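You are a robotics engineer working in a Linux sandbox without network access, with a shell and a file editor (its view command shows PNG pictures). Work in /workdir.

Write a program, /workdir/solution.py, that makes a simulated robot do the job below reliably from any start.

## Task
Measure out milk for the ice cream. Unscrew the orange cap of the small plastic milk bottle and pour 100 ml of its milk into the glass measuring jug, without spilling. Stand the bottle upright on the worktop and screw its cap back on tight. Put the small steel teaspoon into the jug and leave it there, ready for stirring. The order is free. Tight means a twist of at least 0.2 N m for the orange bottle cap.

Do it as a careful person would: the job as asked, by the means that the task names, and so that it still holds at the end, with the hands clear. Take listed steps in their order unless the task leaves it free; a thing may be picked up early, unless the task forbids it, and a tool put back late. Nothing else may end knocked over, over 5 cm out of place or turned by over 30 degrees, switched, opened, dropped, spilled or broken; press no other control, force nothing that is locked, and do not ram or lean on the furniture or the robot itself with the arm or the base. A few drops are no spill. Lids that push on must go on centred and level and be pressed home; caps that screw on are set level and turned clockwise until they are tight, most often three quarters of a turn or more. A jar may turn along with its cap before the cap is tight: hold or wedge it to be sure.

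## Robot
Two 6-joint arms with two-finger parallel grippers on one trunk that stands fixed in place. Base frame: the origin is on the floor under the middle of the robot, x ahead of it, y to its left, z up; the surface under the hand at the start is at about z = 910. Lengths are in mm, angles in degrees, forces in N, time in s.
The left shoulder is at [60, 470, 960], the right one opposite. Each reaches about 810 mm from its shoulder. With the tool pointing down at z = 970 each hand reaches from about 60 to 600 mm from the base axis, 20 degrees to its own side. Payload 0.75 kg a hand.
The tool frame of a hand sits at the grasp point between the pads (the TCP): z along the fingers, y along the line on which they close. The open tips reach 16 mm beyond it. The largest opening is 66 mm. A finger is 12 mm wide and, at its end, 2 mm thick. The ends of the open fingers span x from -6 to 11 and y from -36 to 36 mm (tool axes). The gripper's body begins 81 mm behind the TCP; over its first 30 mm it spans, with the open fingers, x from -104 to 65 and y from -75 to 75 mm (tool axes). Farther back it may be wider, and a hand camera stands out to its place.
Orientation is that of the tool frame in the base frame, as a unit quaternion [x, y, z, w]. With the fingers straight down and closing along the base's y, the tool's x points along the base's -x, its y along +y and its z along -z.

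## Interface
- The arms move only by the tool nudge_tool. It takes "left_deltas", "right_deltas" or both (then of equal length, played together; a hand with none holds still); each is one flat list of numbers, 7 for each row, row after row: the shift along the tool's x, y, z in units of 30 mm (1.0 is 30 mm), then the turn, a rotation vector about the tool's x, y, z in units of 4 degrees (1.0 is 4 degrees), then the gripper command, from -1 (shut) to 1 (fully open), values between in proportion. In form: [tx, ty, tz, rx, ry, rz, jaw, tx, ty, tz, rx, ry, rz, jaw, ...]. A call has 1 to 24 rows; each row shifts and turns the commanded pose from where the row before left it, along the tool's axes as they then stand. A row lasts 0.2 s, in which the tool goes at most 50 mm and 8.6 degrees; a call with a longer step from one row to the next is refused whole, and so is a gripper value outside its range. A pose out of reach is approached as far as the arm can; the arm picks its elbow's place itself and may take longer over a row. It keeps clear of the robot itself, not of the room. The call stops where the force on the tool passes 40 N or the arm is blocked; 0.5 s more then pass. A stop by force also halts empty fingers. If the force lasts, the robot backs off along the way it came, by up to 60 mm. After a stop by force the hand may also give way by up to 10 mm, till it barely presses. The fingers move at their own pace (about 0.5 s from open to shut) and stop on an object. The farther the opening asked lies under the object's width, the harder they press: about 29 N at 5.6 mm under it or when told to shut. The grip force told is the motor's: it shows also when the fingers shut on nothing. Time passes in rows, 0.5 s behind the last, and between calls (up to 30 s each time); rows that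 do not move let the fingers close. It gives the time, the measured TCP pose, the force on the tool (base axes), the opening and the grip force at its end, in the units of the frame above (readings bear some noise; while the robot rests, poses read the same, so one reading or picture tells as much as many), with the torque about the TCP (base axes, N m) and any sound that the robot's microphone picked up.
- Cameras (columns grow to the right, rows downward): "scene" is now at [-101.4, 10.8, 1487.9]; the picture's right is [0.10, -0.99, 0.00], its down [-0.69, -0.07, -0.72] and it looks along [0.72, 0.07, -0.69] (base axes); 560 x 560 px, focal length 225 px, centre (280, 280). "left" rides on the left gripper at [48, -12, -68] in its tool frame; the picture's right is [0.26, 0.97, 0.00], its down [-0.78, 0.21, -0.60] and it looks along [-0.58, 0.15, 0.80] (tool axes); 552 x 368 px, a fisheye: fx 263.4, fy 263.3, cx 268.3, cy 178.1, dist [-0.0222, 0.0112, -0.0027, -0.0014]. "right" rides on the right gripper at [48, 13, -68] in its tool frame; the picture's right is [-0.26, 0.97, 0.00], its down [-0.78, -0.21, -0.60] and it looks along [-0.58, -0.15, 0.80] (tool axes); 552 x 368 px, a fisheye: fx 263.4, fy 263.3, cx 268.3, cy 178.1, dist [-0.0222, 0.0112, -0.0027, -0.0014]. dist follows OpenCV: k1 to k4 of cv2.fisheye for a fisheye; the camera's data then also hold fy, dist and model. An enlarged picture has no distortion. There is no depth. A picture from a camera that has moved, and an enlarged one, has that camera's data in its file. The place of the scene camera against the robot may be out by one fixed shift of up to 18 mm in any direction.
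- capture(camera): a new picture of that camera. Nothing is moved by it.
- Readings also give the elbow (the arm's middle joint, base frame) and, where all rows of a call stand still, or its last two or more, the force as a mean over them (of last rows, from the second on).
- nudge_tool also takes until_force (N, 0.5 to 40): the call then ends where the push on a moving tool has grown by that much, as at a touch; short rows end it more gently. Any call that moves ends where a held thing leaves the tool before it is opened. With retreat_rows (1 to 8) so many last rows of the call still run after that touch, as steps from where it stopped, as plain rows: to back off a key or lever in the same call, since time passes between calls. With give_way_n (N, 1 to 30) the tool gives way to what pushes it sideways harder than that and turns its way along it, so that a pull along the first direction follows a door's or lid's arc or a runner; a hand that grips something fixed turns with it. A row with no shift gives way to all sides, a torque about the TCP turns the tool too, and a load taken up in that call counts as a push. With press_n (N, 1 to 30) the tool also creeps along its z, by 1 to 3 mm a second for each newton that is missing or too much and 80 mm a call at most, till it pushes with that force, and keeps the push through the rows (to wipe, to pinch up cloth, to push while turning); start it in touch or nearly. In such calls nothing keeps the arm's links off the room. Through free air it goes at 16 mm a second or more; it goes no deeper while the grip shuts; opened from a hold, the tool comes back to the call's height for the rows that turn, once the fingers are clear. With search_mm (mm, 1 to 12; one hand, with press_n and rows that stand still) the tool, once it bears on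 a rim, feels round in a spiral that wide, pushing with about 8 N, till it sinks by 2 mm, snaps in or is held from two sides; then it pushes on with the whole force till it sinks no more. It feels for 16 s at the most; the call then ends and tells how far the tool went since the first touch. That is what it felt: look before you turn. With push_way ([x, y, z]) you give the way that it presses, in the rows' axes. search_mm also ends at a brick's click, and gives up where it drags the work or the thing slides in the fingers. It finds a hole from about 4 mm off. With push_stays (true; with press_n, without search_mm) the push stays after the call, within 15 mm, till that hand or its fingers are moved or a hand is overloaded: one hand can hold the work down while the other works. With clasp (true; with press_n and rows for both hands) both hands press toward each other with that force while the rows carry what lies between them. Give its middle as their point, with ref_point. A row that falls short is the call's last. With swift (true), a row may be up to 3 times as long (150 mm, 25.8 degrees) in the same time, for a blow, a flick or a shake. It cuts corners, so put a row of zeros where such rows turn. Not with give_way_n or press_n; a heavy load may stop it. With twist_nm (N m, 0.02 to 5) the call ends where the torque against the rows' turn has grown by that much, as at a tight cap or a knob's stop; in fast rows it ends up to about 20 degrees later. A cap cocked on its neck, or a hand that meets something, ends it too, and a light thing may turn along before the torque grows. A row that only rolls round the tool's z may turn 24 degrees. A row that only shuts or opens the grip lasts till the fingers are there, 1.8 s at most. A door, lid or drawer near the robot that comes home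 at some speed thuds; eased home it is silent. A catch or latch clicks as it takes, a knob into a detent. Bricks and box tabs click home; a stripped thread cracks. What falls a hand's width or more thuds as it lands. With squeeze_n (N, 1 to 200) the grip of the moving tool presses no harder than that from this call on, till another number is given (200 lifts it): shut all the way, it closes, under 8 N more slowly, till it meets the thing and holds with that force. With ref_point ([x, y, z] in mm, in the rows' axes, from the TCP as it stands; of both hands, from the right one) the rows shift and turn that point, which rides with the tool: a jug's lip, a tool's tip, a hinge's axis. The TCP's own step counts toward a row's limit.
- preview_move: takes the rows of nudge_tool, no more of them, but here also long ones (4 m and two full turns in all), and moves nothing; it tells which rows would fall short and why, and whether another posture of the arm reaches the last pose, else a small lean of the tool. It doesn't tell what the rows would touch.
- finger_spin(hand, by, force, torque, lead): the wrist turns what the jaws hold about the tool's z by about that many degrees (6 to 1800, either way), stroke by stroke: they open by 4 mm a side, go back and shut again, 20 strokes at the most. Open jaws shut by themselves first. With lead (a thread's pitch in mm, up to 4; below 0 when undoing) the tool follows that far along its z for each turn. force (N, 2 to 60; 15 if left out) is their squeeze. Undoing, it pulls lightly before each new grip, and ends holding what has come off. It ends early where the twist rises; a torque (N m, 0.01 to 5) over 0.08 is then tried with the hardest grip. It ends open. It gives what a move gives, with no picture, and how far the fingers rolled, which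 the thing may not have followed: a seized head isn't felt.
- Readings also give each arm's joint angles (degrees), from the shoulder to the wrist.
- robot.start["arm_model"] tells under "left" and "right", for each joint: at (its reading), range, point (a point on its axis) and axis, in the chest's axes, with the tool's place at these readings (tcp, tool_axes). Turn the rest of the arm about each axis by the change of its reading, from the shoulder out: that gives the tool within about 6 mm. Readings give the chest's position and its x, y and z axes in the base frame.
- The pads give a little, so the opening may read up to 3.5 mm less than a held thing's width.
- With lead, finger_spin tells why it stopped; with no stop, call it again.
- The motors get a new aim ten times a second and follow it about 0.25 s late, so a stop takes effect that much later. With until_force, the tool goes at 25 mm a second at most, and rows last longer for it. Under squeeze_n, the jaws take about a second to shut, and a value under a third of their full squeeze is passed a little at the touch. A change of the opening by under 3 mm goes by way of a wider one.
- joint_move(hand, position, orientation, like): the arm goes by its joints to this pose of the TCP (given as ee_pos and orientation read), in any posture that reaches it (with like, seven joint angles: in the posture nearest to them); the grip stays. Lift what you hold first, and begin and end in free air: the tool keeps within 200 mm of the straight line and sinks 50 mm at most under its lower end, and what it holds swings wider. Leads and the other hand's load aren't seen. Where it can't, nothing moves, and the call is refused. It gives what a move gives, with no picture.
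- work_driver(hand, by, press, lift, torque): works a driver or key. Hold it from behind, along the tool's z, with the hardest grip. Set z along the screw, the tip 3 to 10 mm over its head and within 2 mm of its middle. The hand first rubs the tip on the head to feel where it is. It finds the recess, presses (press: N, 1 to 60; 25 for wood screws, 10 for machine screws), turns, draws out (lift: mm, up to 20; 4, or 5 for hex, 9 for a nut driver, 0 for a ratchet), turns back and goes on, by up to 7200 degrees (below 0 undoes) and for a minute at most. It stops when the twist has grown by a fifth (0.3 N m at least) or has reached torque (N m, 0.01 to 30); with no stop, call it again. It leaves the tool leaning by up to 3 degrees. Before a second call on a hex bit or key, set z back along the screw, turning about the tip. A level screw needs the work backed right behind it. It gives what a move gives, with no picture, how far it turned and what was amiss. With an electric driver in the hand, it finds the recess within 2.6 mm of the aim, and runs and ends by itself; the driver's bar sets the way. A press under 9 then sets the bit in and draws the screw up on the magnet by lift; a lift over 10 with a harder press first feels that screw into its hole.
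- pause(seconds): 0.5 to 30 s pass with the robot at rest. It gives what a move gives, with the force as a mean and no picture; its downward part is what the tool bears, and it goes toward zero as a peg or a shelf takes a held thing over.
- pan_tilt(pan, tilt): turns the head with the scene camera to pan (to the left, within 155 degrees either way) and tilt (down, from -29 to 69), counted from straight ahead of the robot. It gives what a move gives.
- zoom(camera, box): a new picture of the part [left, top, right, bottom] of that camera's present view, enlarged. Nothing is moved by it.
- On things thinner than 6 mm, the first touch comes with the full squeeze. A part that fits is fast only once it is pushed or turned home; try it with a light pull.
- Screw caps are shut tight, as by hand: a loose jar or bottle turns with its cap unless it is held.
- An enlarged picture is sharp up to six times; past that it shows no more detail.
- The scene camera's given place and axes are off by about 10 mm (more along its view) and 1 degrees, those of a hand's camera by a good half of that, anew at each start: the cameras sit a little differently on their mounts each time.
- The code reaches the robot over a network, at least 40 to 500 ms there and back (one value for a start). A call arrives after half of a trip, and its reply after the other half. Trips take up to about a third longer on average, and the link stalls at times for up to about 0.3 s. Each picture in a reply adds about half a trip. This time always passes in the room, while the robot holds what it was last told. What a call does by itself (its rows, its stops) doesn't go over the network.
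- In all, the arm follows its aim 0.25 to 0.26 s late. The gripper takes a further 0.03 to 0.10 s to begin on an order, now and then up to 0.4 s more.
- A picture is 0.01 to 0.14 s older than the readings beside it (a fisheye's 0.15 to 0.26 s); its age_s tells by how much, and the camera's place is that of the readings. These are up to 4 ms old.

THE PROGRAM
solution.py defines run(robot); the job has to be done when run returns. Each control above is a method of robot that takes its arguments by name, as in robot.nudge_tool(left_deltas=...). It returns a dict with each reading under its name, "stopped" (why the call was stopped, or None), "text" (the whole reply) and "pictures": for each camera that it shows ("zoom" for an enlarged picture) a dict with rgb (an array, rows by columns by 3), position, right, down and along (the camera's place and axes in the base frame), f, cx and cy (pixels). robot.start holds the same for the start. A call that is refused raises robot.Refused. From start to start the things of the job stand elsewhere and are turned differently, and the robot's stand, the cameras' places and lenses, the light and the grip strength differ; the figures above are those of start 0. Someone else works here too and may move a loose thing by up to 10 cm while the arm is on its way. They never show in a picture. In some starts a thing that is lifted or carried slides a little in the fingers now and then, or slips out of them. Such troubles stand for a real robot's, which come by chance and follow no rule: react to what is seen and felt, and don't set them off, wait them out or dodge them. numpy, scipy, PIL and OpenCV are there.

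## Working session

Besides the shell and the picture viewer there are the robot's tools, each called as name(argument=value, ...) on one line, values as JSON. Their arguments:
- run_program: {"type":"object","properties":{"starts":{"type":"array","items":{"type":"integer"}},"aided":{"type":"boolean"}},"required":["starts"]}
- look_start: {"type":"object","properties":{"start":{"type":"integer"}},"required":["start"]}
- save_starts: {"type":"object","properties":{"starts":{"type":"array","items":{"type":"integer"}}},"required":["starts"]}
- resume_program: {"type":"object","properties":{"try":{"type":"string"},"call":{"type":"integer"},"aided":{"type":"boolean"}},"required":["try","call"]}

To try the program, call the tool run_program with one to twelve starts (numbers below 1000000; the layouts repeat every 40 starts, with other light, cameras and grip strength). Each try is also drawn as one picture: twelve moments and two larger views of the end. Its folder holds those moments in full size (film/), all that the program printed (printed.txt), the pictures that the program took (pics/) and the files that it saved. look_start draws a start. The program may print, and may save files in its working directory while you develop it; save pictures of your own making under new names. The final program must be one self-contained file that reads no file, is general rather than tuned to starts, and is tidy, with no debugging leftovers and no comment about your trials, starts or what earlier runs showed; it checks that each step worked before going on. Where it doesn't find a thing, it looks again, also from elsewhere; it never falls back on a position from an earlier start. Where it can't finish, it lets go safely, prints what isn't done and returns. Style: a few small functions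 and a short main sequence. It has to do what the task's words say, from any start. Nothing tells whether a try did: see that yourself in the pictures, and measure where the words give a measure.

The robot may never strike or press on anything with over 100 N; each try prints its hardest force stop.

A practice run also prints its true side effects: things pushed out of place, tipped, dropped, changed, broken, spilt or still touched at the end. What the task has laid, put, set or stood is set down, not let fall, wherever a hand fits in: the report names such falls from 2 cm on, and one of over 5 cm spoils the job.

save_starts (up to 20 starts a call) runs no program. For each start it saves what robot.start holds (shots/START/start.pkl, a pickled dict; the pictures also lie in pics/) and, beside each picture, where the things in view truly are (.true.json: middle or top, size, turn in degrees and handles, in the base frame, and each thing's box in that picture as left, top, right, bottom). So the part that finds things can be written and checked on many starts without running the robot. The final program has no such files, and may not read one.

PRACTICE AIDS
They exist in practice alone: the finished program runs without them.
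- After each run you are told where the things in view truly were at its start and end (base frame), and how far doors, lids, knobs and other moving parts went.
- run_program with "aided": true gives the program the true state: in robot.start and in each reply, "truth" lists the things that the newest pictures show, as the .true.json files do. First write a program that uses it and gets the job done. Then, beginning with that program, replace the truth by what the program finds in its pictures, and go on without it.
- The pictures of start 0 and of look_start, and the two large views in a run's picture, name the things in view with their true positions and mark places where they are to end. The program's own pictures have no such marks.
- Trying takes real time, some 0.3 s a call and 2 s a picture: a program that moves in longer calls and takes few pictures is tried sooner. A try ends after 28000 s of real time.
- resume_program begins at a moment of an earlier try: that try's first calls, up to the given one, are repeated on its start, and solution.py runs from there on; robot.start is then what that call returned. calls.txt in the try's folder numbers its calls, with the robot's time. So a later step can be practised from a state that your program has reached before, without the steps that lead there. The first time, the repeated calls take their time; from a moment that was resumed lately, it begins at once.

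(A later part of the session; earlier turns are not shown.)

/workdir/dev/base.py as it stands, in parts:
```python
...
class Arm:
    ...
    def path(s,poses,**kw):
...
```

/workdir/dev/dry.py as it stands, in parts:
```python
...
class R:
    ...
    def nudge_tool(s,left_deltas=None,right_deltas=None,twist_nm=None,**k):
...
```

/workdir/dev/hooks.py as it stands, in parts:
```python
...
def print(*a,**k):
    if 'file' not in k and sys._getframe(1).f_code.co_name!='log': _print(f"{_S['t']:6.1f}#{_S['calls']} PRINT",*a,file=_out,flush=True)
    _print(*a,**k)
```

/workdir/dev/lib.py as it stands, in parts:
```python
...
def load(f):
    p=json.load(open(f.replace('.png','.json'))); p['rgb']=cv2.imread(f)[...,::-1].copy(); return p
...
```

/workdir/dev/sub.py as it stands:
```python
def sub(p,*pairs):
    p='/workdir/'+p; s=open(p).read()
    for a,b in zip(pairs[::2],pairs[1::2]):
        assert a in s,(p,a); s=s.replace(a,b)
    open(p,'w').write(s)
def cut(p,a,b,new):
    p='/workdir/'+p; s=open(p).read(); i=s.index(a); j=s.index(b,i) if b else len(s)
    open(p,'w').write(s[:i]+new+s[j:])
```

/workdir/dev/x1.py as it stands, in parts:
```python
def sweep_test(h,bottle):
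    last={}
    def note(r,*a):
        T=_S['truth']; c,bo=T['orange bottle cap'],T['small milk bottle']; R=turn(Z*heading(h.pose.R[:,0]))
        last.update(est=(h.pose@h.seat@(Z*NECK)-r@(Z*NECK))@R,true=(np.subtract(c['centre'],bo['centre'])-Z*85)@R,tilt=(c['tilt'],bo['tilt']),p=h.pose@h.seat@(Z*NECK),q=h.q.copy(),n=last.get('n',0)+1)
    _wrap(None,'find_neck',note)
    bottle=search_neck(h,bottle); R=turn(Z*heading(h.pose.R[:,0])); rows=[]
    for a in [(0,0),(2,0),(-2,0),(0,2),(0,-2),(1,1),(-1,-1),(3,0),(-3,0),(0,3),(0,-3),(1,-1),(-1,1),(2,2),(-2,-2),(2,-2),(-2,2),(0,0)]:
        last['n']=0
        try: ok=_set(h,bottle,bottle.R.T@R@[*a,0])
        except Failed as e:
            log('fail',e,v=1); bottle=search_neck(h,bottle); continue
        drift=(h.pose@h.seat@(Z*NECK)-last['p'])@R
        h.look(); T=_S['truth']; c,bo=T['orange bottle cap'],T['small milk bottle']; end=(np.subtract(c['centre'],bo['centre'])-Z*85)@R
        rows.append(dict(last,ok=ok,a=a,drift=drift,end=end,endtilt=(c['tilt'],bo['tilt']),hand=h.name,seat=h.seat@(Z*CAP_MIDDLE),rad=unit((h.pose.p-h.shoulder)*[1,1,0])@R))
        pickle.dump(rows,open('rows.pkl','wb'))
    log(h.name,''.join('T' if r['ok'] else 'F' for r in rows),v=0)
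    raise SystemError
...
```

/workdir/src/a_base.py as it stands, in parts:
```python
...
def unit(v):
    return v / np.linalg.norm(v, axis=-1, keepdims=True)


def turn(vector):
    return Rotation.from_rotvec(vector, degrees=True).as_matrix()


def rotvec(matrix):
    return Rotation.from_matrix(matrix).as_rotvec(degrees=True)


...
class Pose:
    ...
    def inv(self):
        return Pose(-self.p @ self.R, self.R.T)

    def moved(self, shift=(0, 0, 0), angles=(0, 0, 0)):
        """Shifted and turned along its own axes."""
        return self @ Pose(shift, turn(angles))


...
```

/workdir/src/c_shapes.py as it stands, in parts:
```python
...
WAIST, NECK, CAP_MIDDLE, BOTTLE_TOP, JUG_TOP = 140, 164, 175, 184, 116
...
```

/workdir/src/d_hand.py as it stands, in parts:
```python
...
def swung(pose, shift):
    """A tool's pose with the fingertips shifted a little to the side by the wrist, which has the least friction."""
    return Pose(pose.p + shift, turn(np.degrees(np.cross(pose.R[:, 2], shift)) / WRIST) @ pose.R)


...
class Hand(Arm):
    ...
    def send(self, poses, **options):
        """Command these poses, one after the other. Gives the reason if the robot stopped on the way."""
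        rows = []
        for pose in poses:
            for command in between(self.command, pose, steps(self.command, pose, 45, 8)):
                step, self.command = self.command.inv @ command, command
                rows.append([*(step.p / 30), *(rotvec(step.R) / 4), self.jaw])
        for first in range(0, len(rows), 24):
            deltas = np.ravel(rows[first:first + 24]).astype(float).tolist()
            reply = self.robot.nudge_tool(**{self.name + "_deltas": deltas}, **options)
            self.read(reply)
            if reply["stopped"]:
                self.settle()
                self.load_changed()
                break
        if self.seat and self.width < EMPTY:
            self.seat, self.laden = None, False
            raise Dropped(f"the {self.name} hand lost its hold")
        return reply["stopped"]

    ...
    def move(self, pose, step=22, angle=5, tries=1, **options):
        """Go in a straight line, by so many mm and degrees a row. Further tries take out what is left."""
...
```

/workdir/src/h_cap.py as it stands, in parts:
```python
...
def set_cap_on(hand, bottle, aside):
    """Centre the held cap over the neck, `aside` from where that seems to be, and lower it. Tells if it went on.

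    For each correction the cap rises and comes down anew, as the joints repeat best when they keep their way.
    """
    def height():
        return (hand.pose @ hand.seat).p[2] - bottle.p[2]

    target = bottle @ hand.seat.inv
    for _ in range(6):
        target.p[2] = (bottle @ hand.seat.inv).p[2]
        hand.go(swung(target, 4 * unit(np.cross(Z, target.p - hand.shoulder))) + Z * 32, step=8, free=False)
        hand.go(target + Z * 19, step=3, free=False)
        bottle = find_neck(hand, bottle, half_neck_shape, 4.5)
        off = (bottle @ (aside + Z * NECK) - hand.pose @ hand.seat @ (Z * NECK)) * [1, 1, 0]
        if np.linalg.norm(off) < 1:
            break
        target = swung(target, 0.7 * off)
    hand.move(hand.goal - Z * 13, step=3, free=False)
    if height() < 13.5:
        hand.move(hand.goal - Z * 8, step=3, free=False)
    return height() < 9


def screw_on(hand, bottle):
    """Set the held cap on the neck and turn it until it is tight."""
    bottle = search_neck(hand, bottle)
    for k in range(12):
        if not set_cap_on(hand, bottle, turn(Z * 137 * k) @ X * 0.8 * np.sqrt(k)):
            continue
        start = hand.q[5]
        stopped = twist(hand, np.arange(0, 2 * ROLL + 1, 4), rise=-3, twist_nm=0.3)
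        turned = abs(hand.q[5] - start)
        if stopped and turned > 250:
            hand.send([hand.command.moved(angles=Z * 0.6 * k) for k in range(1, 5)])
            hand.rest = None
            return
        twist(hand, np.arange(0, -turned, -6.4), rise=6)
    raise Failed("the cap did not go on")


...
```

View /tmp/r.png

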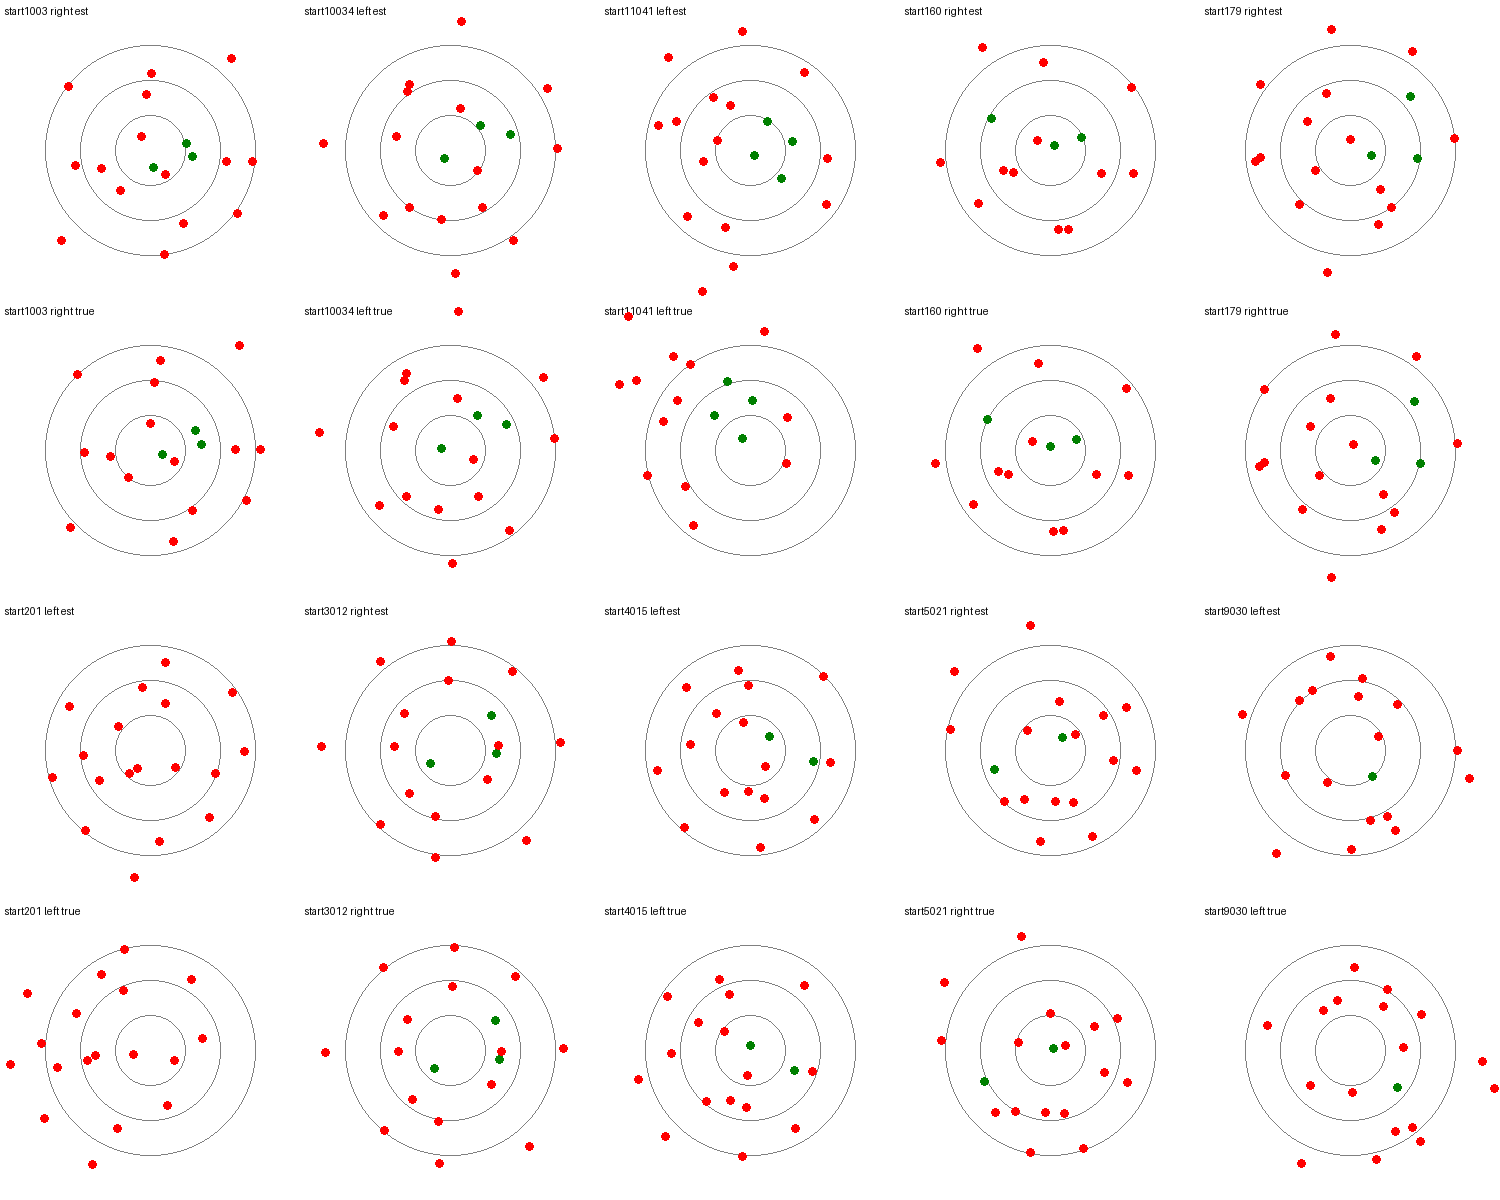

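```bash
cd /workdir; sed -n '/MARK m2/,$p' runs/062_start201/log.txt | grep -E ' p=\[|set_cap_on|TEXT|STOP' | cut -c1-150 | awk 'NR<24 || NR>130' | head -70
```

```text
 162.1#120 l p=[ 360.8  183.1 1164.8] dp=[-0.9  3.2  4.8] dR=[-0.5 -0.5 -0.1] q=[ 44  18  47   2 115 160] F=[-14.2, 15.3, -16.7] M=[-0.27, -0.12, -0.0
 162.9#121 l p=[ 362.4  180.9 1146. ] dp=[0.7 0.9 5.2] dR=[-0.4 -0.4 -0.1] q=[ 44  16  53   2 111 160] F=[16.0, -15.7, 13.4] M=[0.2, 0.26, -0.02] w=39
 166.6#124 l p=[ 374.8  154.3 1126.2] dp=[ 1.2 -1.9 -1.9] dR=[ 0.4 -0.2  0.3] q=[ 47  22  48   0 111 162] F=[-15.3, 16.6, -14.5] M=[-0.36, -0.2, -0.09
 168.3#125 l p=[ 368.8  153.3 1117.1] dp=[-1.9 -0.1  2. ] dR=[-0.  -0.3  0.1] q=[ 47  20  53   2 107 162] F=[17.5, -18.4, 12.8] M=[0.36, 0.19, -0.04] 
 170.7#128 l p=[ 374.5  153.9 1127.5] dp=[-0.3 -1.7 -2.4] dR=[ 0.4  0.  -0.4] q=[ 47  22  47   0 111 161] F=[-15.6, 16.8, -14.2] M=[-0.36, -0.25, -0.0
 172.3#129 l p=[ 369.6  152.8 1118.7] dp=[-2.3  0.   1.7] dR=[ 0.4 -0.2 -0.1] q=[ 47  20  52   2 108 162] F=[17.5, -19.2, 13.5] M=[0.33, 0.2, 0.03] w=
 175.3#132 l p=[ 368.8  153.3 1112.1] dp=[-3.1  0.5  8.2] dR=[-0.6 -1.1 -0. ] q=[ 47  18  57   2 104 162] F=[15.0, -16.0, 15.9] M=[0.29, 0.03, 0.05] w
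 175.3#132 l set_cap_on False [ 2.5 -2.4 15.4]
 177.2#134 l p=[ 373.9  152.9 1126.6] dp=[ 0.1 -3.2 -2.2] dR=[ 0.4 -0.2 -0.2] q=[ 47  22  47   0 111 162] F=[-16.7, 17.2, -15.3] M=[-0.38, -0.2, -0.01
 178.8#135 l p=[ 368.1  152.9 1117.7] dp=[-2.8 -0.5  1.8] dR=[ 0.2 -0.1 -0.2] q=[ 47  20  53   2 108 162] F=[17.4, -18.6, 12.8] M=[0.39, 0.19, 0.0] w=
 180.9#138 l p=[ 374.6  152.2 1129.5] dp=[-1.5 -2.5 -0.3] dR=[ 0.   0.1 -0.5] q=[ 47  22  47   1 111 161] F=[-16.2, 16.6, -16.0] M=[-0.36, -0.21, -0.0
 182.5#139 l p=[ 370.8  151.8 1118.4] dp=[-2.5  0.   1.6] dR=[ 0.2 -0.1  0.1] q=[ 47  20  52   2 107 162] F=[16.8, -19.0, 12.6] M=[0.38, 0.17, 0.02] w
 184.8#142 l p=[ 375.7  151.5 1127.5] dp=[-0.6 -2.4 -2.3] dR=[ 0.5  0.2 -0.5] q=[ 47  23  47   1 111 161] F=[-16.7, 16.9, -15.7] M=[-0.39, -0.17, -0.0
 186.4#143 l p=[ 370.6  150.9 1120.5] dp=[-2.8 -0.2  3.7] dR=[ 0.1 -0.2 -0.2] q=[ 47  20  52   2 107 162] F=[9.9, -10.7, 5.7] M=[0.17, 0.01, -0.03] w=
 189.4#146 l p=[ 369.9  151.2 1113.7] dp=[-3.5  0.1  9.9] dR=[-0.9 -0.9 -0.1] q=[ 47  18  56   2 104 162] F=[15.9, -16.0, 16.8] M=[0.41, 0.15, -0.02] 
 189.4#146 l set_cap_on False [ 4.2 -7.  16.9]
 191.3#148 l p=[ 374.   153.8 1126.8] dp=[ 0.3 -2.3 -2.1] dR=[ 0.4 -0.  -0.3] q=[ 47  22  47   1 111 162] F=[-16.0, 18.1, -14.9] M=[-0.37, -0.19, 0.0]
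 193.0#149 l p=[ 368.   153.  1118.2] dp=[-2.9 -0.4  2.3] dR=[ 0.2 -0.  -0.1] q=[ 47  20  52   2 108 162] F=[17.3, -19.6, 12.7] M=[0.4, 0.17, -0.02] w
 195.4#152 l p=[ 375.   154.9 1128.6] dp=[ 0.  -2.2 -1.2] dR=[ 0.4  0.  -0.3] q=[ 47  23  47   0 112 161] F=[-16.2, 16.7, -14.9] M=[-0.36, -0.18, -0.0
 197.0#153 l p=[ 369.8  153.9 1119.6] dp=[-2.4 -0.3  2.8] dR=[ 0.1 -0.  -0.1] q=[ 47  20  52   1 108 162] F=[17.6, -19.3, 13.0] M=[0.35, 0.19, 0.01] w
 199.9#156 l p=[ 369.3  154.3 1112.2] dp=[-2.9  0.1  8.5] dR=[-0.6 -0.6 -0.2] q=[ 47  19  56   2 105 162] F=[15.8, -17.4, 14.3] M=[0.23, 0.15, 0.0] w=
 199.9#156 l set_cap_on False [ 1.6 -0.1 15.5]
 201.8#158 l p=[ 372.9  154.3 1128.8] dp=[-0.9 -1.8 -0. ] dR=[ 0.2  0.1 -0.4] q=[ 47  22  47   1 111 162] F=[-17.0, 16.3, -15.0] M=[-0.38, -0.17, 0.0]
 395.0#350 l p=[ 372.2  152.7 1135.9] dp=[-3.  -1.1  6.5] dR=[ 0.9  1.  -0.6] q=[ 47  24  43   1 114 162] F=[-16.1, 17.6, -15.7] M=[-0.37, -0.18, -0.0
 396.7#351 l p=[ 366.9  152.5 1128.3] dp=[-5.4  1.5 12. ] dR=[ 0.5  0.5 -0. ] q=[ 47  21  49   2 110 163] F=[18.5, -18.6, 14.1] M=[0.34, 0.16, 0.05] w
 399.1#354 l p=[ 374.3  151.1 1137.9] dp=[-2.7 -1.2  8.3] dR=[ 0.8  0.9 -0.6] q=[ 47  24  42   1 114 162] F=[-17.8, 17.8, -16.8] M=[-0.32, -0.2, 0.01]
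 400.8#355 l p=[ 370.1  151.5 1129.5] dp=[-4.   2.  12.9] dR=[ 0.9  0.6 -0.2] q=[ 47  22  48   2 110 162] F=[18.7, -18.8, 14.7] M=[0.34, 0.16, 0.01] w
 402.9#358 l p=[ 373.5  150.7 1139. ] dp=[-2.7 -1.   9.3] dR=[ 0.6  0.9 -0.6] q=[ 47  24  42   2 114 162] F=[-16.9, 17.3, -16.3] M=[-0.36, -0.18, 0.0]
 404.5#359 l p=[ 369.8  148.9 1128.8] dp=[-3.5 -0.  12.1] dR=[0.5 0.6 0.1] q=[ 47  22  48   3 110 163] F=[18.1, -18.7, 14.7] M=[0.37, 0.19, 0.03] w=39
 406.8#362 l p=[ 373.2  150.8 1139.2] dp=[-2.5 -2.3  9.5] dR=[ 0.7  0.9 -0.3] q=[ 47  24  41   1 115 162] F=[-17.4, 16.6, -16.9] M=[-0.33, -0.17, -0.0
 408.4#363 l p=[ 369.   150.9 1130.2] dp=[-3.9  0.6 13.4] dR=[0.9 0.8 0. ] q=[ 47  22  47   2 111 163] F=[19.3, -18.5, 15.3] M=[0.35, 0.18, 0.02] w=39
 411.3#366 l p=[ 368.4  151.3 1117.2] dp=[-4.4  1.  13.4] dR=[ 0.8  0.8 -0. ] q=[ 47  21  52   2 108 163] F=[16.2, -16.3, 9.4] M=[0.27, 0.19, 0.04] w=
 411.3#366 l set_cap_on False [-3.1 -2.8 20.9]
 413.2#368 l p=[ 371.2  155.2 1138.1] dp=[-2.4 -1.2  9.7] dR=[ 0.9  0.6 -0.3] q=[ 47  24  42   1 115 162] F=[-15.3, 19.2, -17.0] M=[-0.33, -0.16, -0.0
 414.8#369 l p=[ 366.1  154.9 1127.5] dp=[-4.7  1.2 12.1] dR=[ 1.   0.6 -0.1] q=[ 47  21  49   2 112 162] F=[17.6, -19.7, 14.2] M=[0.39, 0.16, 0.01] w
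 417.1#372 l p=[ 374.6  155.2 1139.1] dp=[-2.8 -1.7 10. ] dR=[ 1.1  1.1 -0.5] q=[ 47  25  41   0 116 161] F=[-16.4, 17.7, -16.9] M=[-0.33, -0.15, -0.0
 418.8#373 l p=[ 370.2  155.4 1129.1] dp=[-4.3  1.3 12.9] dR=[ 0.9  0.6 -0.2] q=[ 47  22  48   1 111 162] F=[17.3, -19.0, 14.9] M=[0.39, 0.16, 0.0] w=
 421.7#376 l p=[ 370.   155.4 1116.4] dp=[-4.5  1.4 13.3] dR=[ 0.7  0.7 -0.2] q=[ 47  20  53   1 108 162] F=[17.3, -18.3, 12.8] M=[0.35, 0.18, 0.04] w
 421.7#376 l set_cap_on False [ 0.3  4.4 19.9]
 423.6#378 l p=[ 371.5  154.8 1138.6] dp=[-2.2 -1.6 10. ] dR=[ 0.8  0.8 -0.5] q=[ 47  24  42   1 116 161] F=[-16.3, 17.1, -15.8] M=[-0.33, -0.16, 0.01
 425.2#379 l p=[ 366.9  155.  1128.5] dp=[-3.9  1.4 13. ] dR=[0.9 0.7 0. ] q=[ 47  22  48   2 112 162] F=[17.9, -18.8, 13.9] M=[0.37, 0.22, -0.01] w=3
 427.5#382 l p=[ 374.2  153.9 1139.1] dp=[-1.8 -1.5  8.9] dR=[ 1.1  1.1 -0.4] q=[ 47  25  41   0 116 161] F=[-17.0, 17.8, -17.5] M=[-0.34, -0.15, -0.0
 429.1#383 l p=[ 368.3  153.5 1132.7] dp=[-4.8  0.9 15.6] dR=[ 0.6  0.8 -0.4] q=[ 47  22  47   2 112 162] F=[15.2, -15.6, 11.9] M=[0.31, 0.12, 0.01] w
 431.6#386 l p=[ 374.2  153.8 1139.4] dp=[-3.  -1.5 10.2] dR=[ 0.8  1.1 -0.7] q=[ 47  24  41   0 115 161] F=[-17.8, 17.9, -16.7] M=[-0.36, -0.21, -0.0
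 433.2#387 l p=[ 369.3  153.2 1130.6] dp=[-5.   0.7 14.4] dR=[ 0.5  0.9 -0.2] q=[ 47  22  47   2 111 162] F=[17.4, -19.3, 15.6] M=[0.33, 0.18, 0.06] w
 436.1#390 l p=[ 368.9  153.9 1117. ] dp=[-5.5  1.4 13.9] dR=[ 0.4  1.  -0.3] q=[ 46  20  53   2 108 162] F=[16.8, -18.6, 11.8] M=[0.35, 0.22, 0.05] w
 436.1#390 l set_cap_on False [-1.8  0.6 20.5]
```

```bash
cd /workdir; for s in 201 5021 9030 179; do python3 - <<E
import pickle,numpy as np
R=pickle.load(open('runs/062_start$s/rows.pkl','rb')); print($s,[round(float(r['est'][2]),1) for r in R])
E
done; grep -h TEXT runs/062_*/log.txt | cut -c12-200 | sed 's/[0-9]\+/N/g' | sort | uniq -c | sort -rn | head
```

```text
201 [20.9, 22.9, 21.6, 21.2, 24.7, 23.9, 25.2, 25.4, 26.1, 27.8, 27.1, 31.2, 30.2, 28.8, 31.0, 33.0, 31.3, 32.9]
5021 [20.5, 24.3, 20.6, 22.7, 23.3, 24.7, 23.5, 23.9, 24.0, 26.4, 26.5, 28.2, 28.2, 28.5, 30.1, 30.5, 29.6, 31.6]
9030 [20.7, 18.5, 19.4, 20.4, 20.3, 20.8, 20.4, 19.3, 19.9, 20.3, 20.5, 19.2, 20.9, 19.9, 20.7, 20.3, 20.3, 20.2]
179 [18.7, 19.2, 19.6, 18.6, 18.0, 18.4, 16.0, 16.0, 16.3, 17.1, 17.1, 16.6, 15.0, 16.5, 14.4, 14.3, 16.5, 13.3]
```

```bash
cd /workdir; cat > solution.py <<'E'
import numpy as np
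def run(robot):
    def go(row, n=24, calls=1):
        for _ in range(calls):
            r = robot.nudge_tool(left_deltas=list(row) * n)
        return r
    def probe(name):
        go([0, 0, -0.5, 0, 0, 0, 1], 2)
        r = go([0, 0, 0.1, 0, 0, 0, 1], 10)
        print(name, r["left_ee_pos"], r["left_joint angles"])
    probe("start"); probe("again")
    go([0, 0.004, 0, 0, 0, 0, 1], calls=5); probe("y 0.004 x120 = 14.4 mm")
    go([0, -0.016, 0, 0, 0, 0, 1], calls=5); probe("y -0.016 x120 = -57.6 mm")
    go([0, 0.0004, 0, 0, 0, 0, 1], calls=20); probe("y 0.0004 x480 = 5.8 mm")
    go([0, 0, 0, 0, 0, 0.004, 1], calls=10); probe("rz 0.004 x240 = 3.8 deg")
    go([0, 0, 0, 0, 0, -0.016, 1], calls=10); probe("rz -0.016 x240 = -15.4 deg")
    from scipy.spatial.transform import Rotation as R
    t, w = np.array([20., 0, 0]), np.array([0, 4., 0])
    back = -R.from_rotvec(w, degrees=True).inv().apply(t)
    rows = [*(t / 30), *(w / 4), 1, *(back / 30), *(-w / 4), 1]
    go([float(v) for v in rows], 12); probe("12 cycles of shift and turn and back")
E
```

```text
(no output)
```

run_program(starts=[201], aided=true)

```text
start 201: the program ran to its end; ended at 306 s after 67 calls; force stops 0; side effects: none; picture: runs/063_start201/film.png
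truly, at the start (base frame, mm): small milk bottle middle [538.0, -357.0, 1000.0], turned 29.0 degrees; glass measuring jug middle [589.0, -43.0, 968.0], turned -93.0 degrees; quartz worktop top [630.0, -90.0, 910.0], turned -90.0 degrees; teaspoon middle [406.0, 71.0, 917.0], turned 154.0 degrees; orange bottle cap middle [538.0, -357.0, 1085.0], turned 29.0 degrees; steel pot middle [661.0, 416.0, 1000.0], turned -64.0 degrees; top left drawer unit drawer middle [472.0, 572.0, 779.0], slid to 0.0 (shut 0.0, open 475.0); short wooden spoon middle [610.0, 662.0, 918.0], turned 0.0 degrees
truly, at the end (base frame, mm): small milk bottle middle [538.0, -357.0, 1000.0], turned 29.0 degrees; glass measuring jug middle [589.0, -43.0, 968.0], turned -93.0 degrees; teaspoon middle [406.0, 71.0, 917.0], turned 154.0 degrees; orange bottle cap middle [538.0, -357.0, 1085.0], turned 29.0 degrees; steel pot middle [661.0, 416.0, 1000.0], turned -64.0 degrees; top left drawer unit drawer middle [472.0, 572.0, 779.0], slid to 0.0 (shut 0.0, open 475.0)
truly, parts that move: top left drawer unit drawer slides from 0 (shut) to 475 (open) mm: 0 at the start, 0 to 0 on the way, 0 at the end
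start [303.6, 470.4, 1156.2] [-0.1, -18.2, 0.0, 90.3, 0.1, 109.3, 0.0]
again [303.1, 470.8, 1156.3] [-0.3, -18.3, 0.0, 90.3, 0.1, 109.4, -0.1]
y 0.004 x120 = 14.4 mm [303.5, 481.6, 1156.5] [-2.8, -18.2, 0.0, 90.2, 0.0, 109.2, -2.7]
y -0.016 x120 = -57.6 mm [303.6, 421.4, 1155.5] [11.3, -17.4, 0.0, 89.7, 0.0, 108.9, 11.3]
y 0.0004 x480 = 5.8 mm [303.8, 420.6, 1156.4] [11.5, -17.3, 0.0, 89.4, -0.1, 109.1, 11.6]
rz 0.004 x240 = 3.8 deg [303.2, 421.1, 1156.6] [11.4, -17.4, 0.0, 89.5, -0.1, 109.2, 6.9]
rz -0.016 x240 = -15.4 deg [303.6, 421.6, 1156.7] [11.3, -17.4, 0.0, 89.5, 0.0, 109.1, 20.8]
12 cycles of shift and turn and back [304.2, 421.4, 1155.9] [11.2, -17.3, 0.0, 89.5, 0.0, 109.0, 21.0]
```

```bash
cd /workdir
python3 - <<'E'
import sys; sys.path.insert(0,'dev')
from sub import *
sub('src/d_hand.py','''                step, self.command = self.command.inv @ command, command
                rows.append([*(step.p / 30), *(rotvec(step.R) / 4), self.jaw])
''','''                step = self.command.inv @ command
                shift, angles = step.p.round(1), rotvec(step.R).round(2)
                self.command = self.command.moved(shift, angles)
                rows.append([*(shift / 30), *(angles / 4), self.jaw])
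''','''"""Command these poses, one after the other. Gives the reason if the robot stopped on the way."""''',
'''"""Command these poses, in rows rounded as the robot takes them. Gives the reason if it stopped on the way."""''')
sub('src/h_cap.py','''    For each correction the cap rises and comes down anew, as the joints repeat best when they keep their way.
''','''    For each correction the cap rises and comes down anew, as the joints repeat best when they keep their way.
    It is aimed a little outwards, as the arm gives towards its shoulder when the cap meets the rim.
''','''    target = bottle @ hand.seat.inv
    for _ in range(6):
''','''    target, outward = bottle @ hand.seat.inv, unit((bottle.p - hand.shoulder) * [1, 1, 0])
    for _ in range(6):
''','''swung(target, 4 * unit(np.cross(Z, target.p - hand.shoulder)))''','''swung(target, 4 * np.cross(Z, outward))''',
'''        off = (bottle @ (aside + Z * NECK) - hand.pose''','''        off = (bottle @ (aside + Z * NECK) + 0.8 * outward - hand.pose''',
'''hand.move(hand.goal - Z * 13, step=3''','''hand.move(hand.goal - Z * (height() - 6), step=3''',
'''X * 0.8 * np.sqrt(k)''','''X * 0.5 * np.sqrt(k)''')
sub('dev/x1.py','''for a in [(0,0),(2,0),(-2,0),(0,2),(0,-2),(1,1),(-1,-1),(3,0),(-3,0),(0,3),(0,-3),(1,-1),(-1,1),(2,2),(-2,-2),(2,-2),(-2,2),(0,0)]:''',
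'''for a in [(0,0)]*4+[tuple((turn(Z*137*k)@X*0.5*np.sqrt(k))[:2].round(1).tolist()) for k in range(1,12)]+[(0,0)]*3:''')
E
dev/b.sh 0 dev/x1.py; sed -n '/^def set_cap_on(hand/,/^def open_bottle/p' solution.py; grep -n "cross(Z, outward)" solution.py
```

```text
def set_cap_on(hand, bottle, aside):
    """Centre the held cap over the neck, `aside` from where that seems to be, and lower it. Tells if it went on.

    For each correction the cap rises and comes down anew, as the joints repeat best when they keep their way.
    It is aimed a little outwards, as the arm gives towards its shoulder when the cap meets the rim.
    """
    def height():
        return (hand.pose @ hand.seat).p[2] - bottle.p[2]

    target, outward = bottle @ hand.seat.inv, unit((bottle.p - hand.shoulder) * [1, 1, 0])
    for _ in range(6):
        target.p[2] = (bottle @ hand.seat.inv).p[2]
        hand.go(swung(target, 4 * np.cross(Z, outward)) + Z * 32, step=8, free=False)
        hand.go(target + Z * 19, step=3, free=False)
        bottle = find_neck(hand, bottle, half_neck_shape, 4.5)
        off = (bottle @ (aside + Z * NECK) + 0.8 * outward - hand.pose @ hand.seat @ (Z * NECK)) * [1, 1, 0]
        if np.linalg.norm(off) < 1:
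            break
        target = swung(target, 0.7 * off)
    hand.move(hand.goal - Z * (height() - 6), step=3, free=False)
    if height() < 13.5:
        hand.move(hand.goal - Z * 8, step=3, free=False)
    return height() < 9


def screw_on(hand, bottle):
    """Set the held cap on the neck and turn it until it is tight."""
    bottle = search_neck(hand, bottle)
    for k in range(12):
        if not set_cap_on(hand, bottle, turn(Z * 137 * k) @ X * 0.5 * np.sqrt(k)):
            continue
        start = hand.q[5]
        stopped = twist(hand, np.arange(0, 2 * ROLL + 1, 4), rise=-3, twist_nm=0.3)
        turned = abs(hand.q[5] - start)
        if stopped and turned > 250:
            hand.send([hand.command.moved(angles=Z * 0.6 * k) for k in range(1, 5)])
            hand.rest = None
            return
        twist(hand, np.arange(0, -turned, -6.4), rise=6)
    raise Failed("the cap did not go on")


def open_bottle(scene, pourer, helper):
1157:        hand.go(swung(target, 4 * np.cross(Z, outward)) + Z * 32, step=8, free=False)
```

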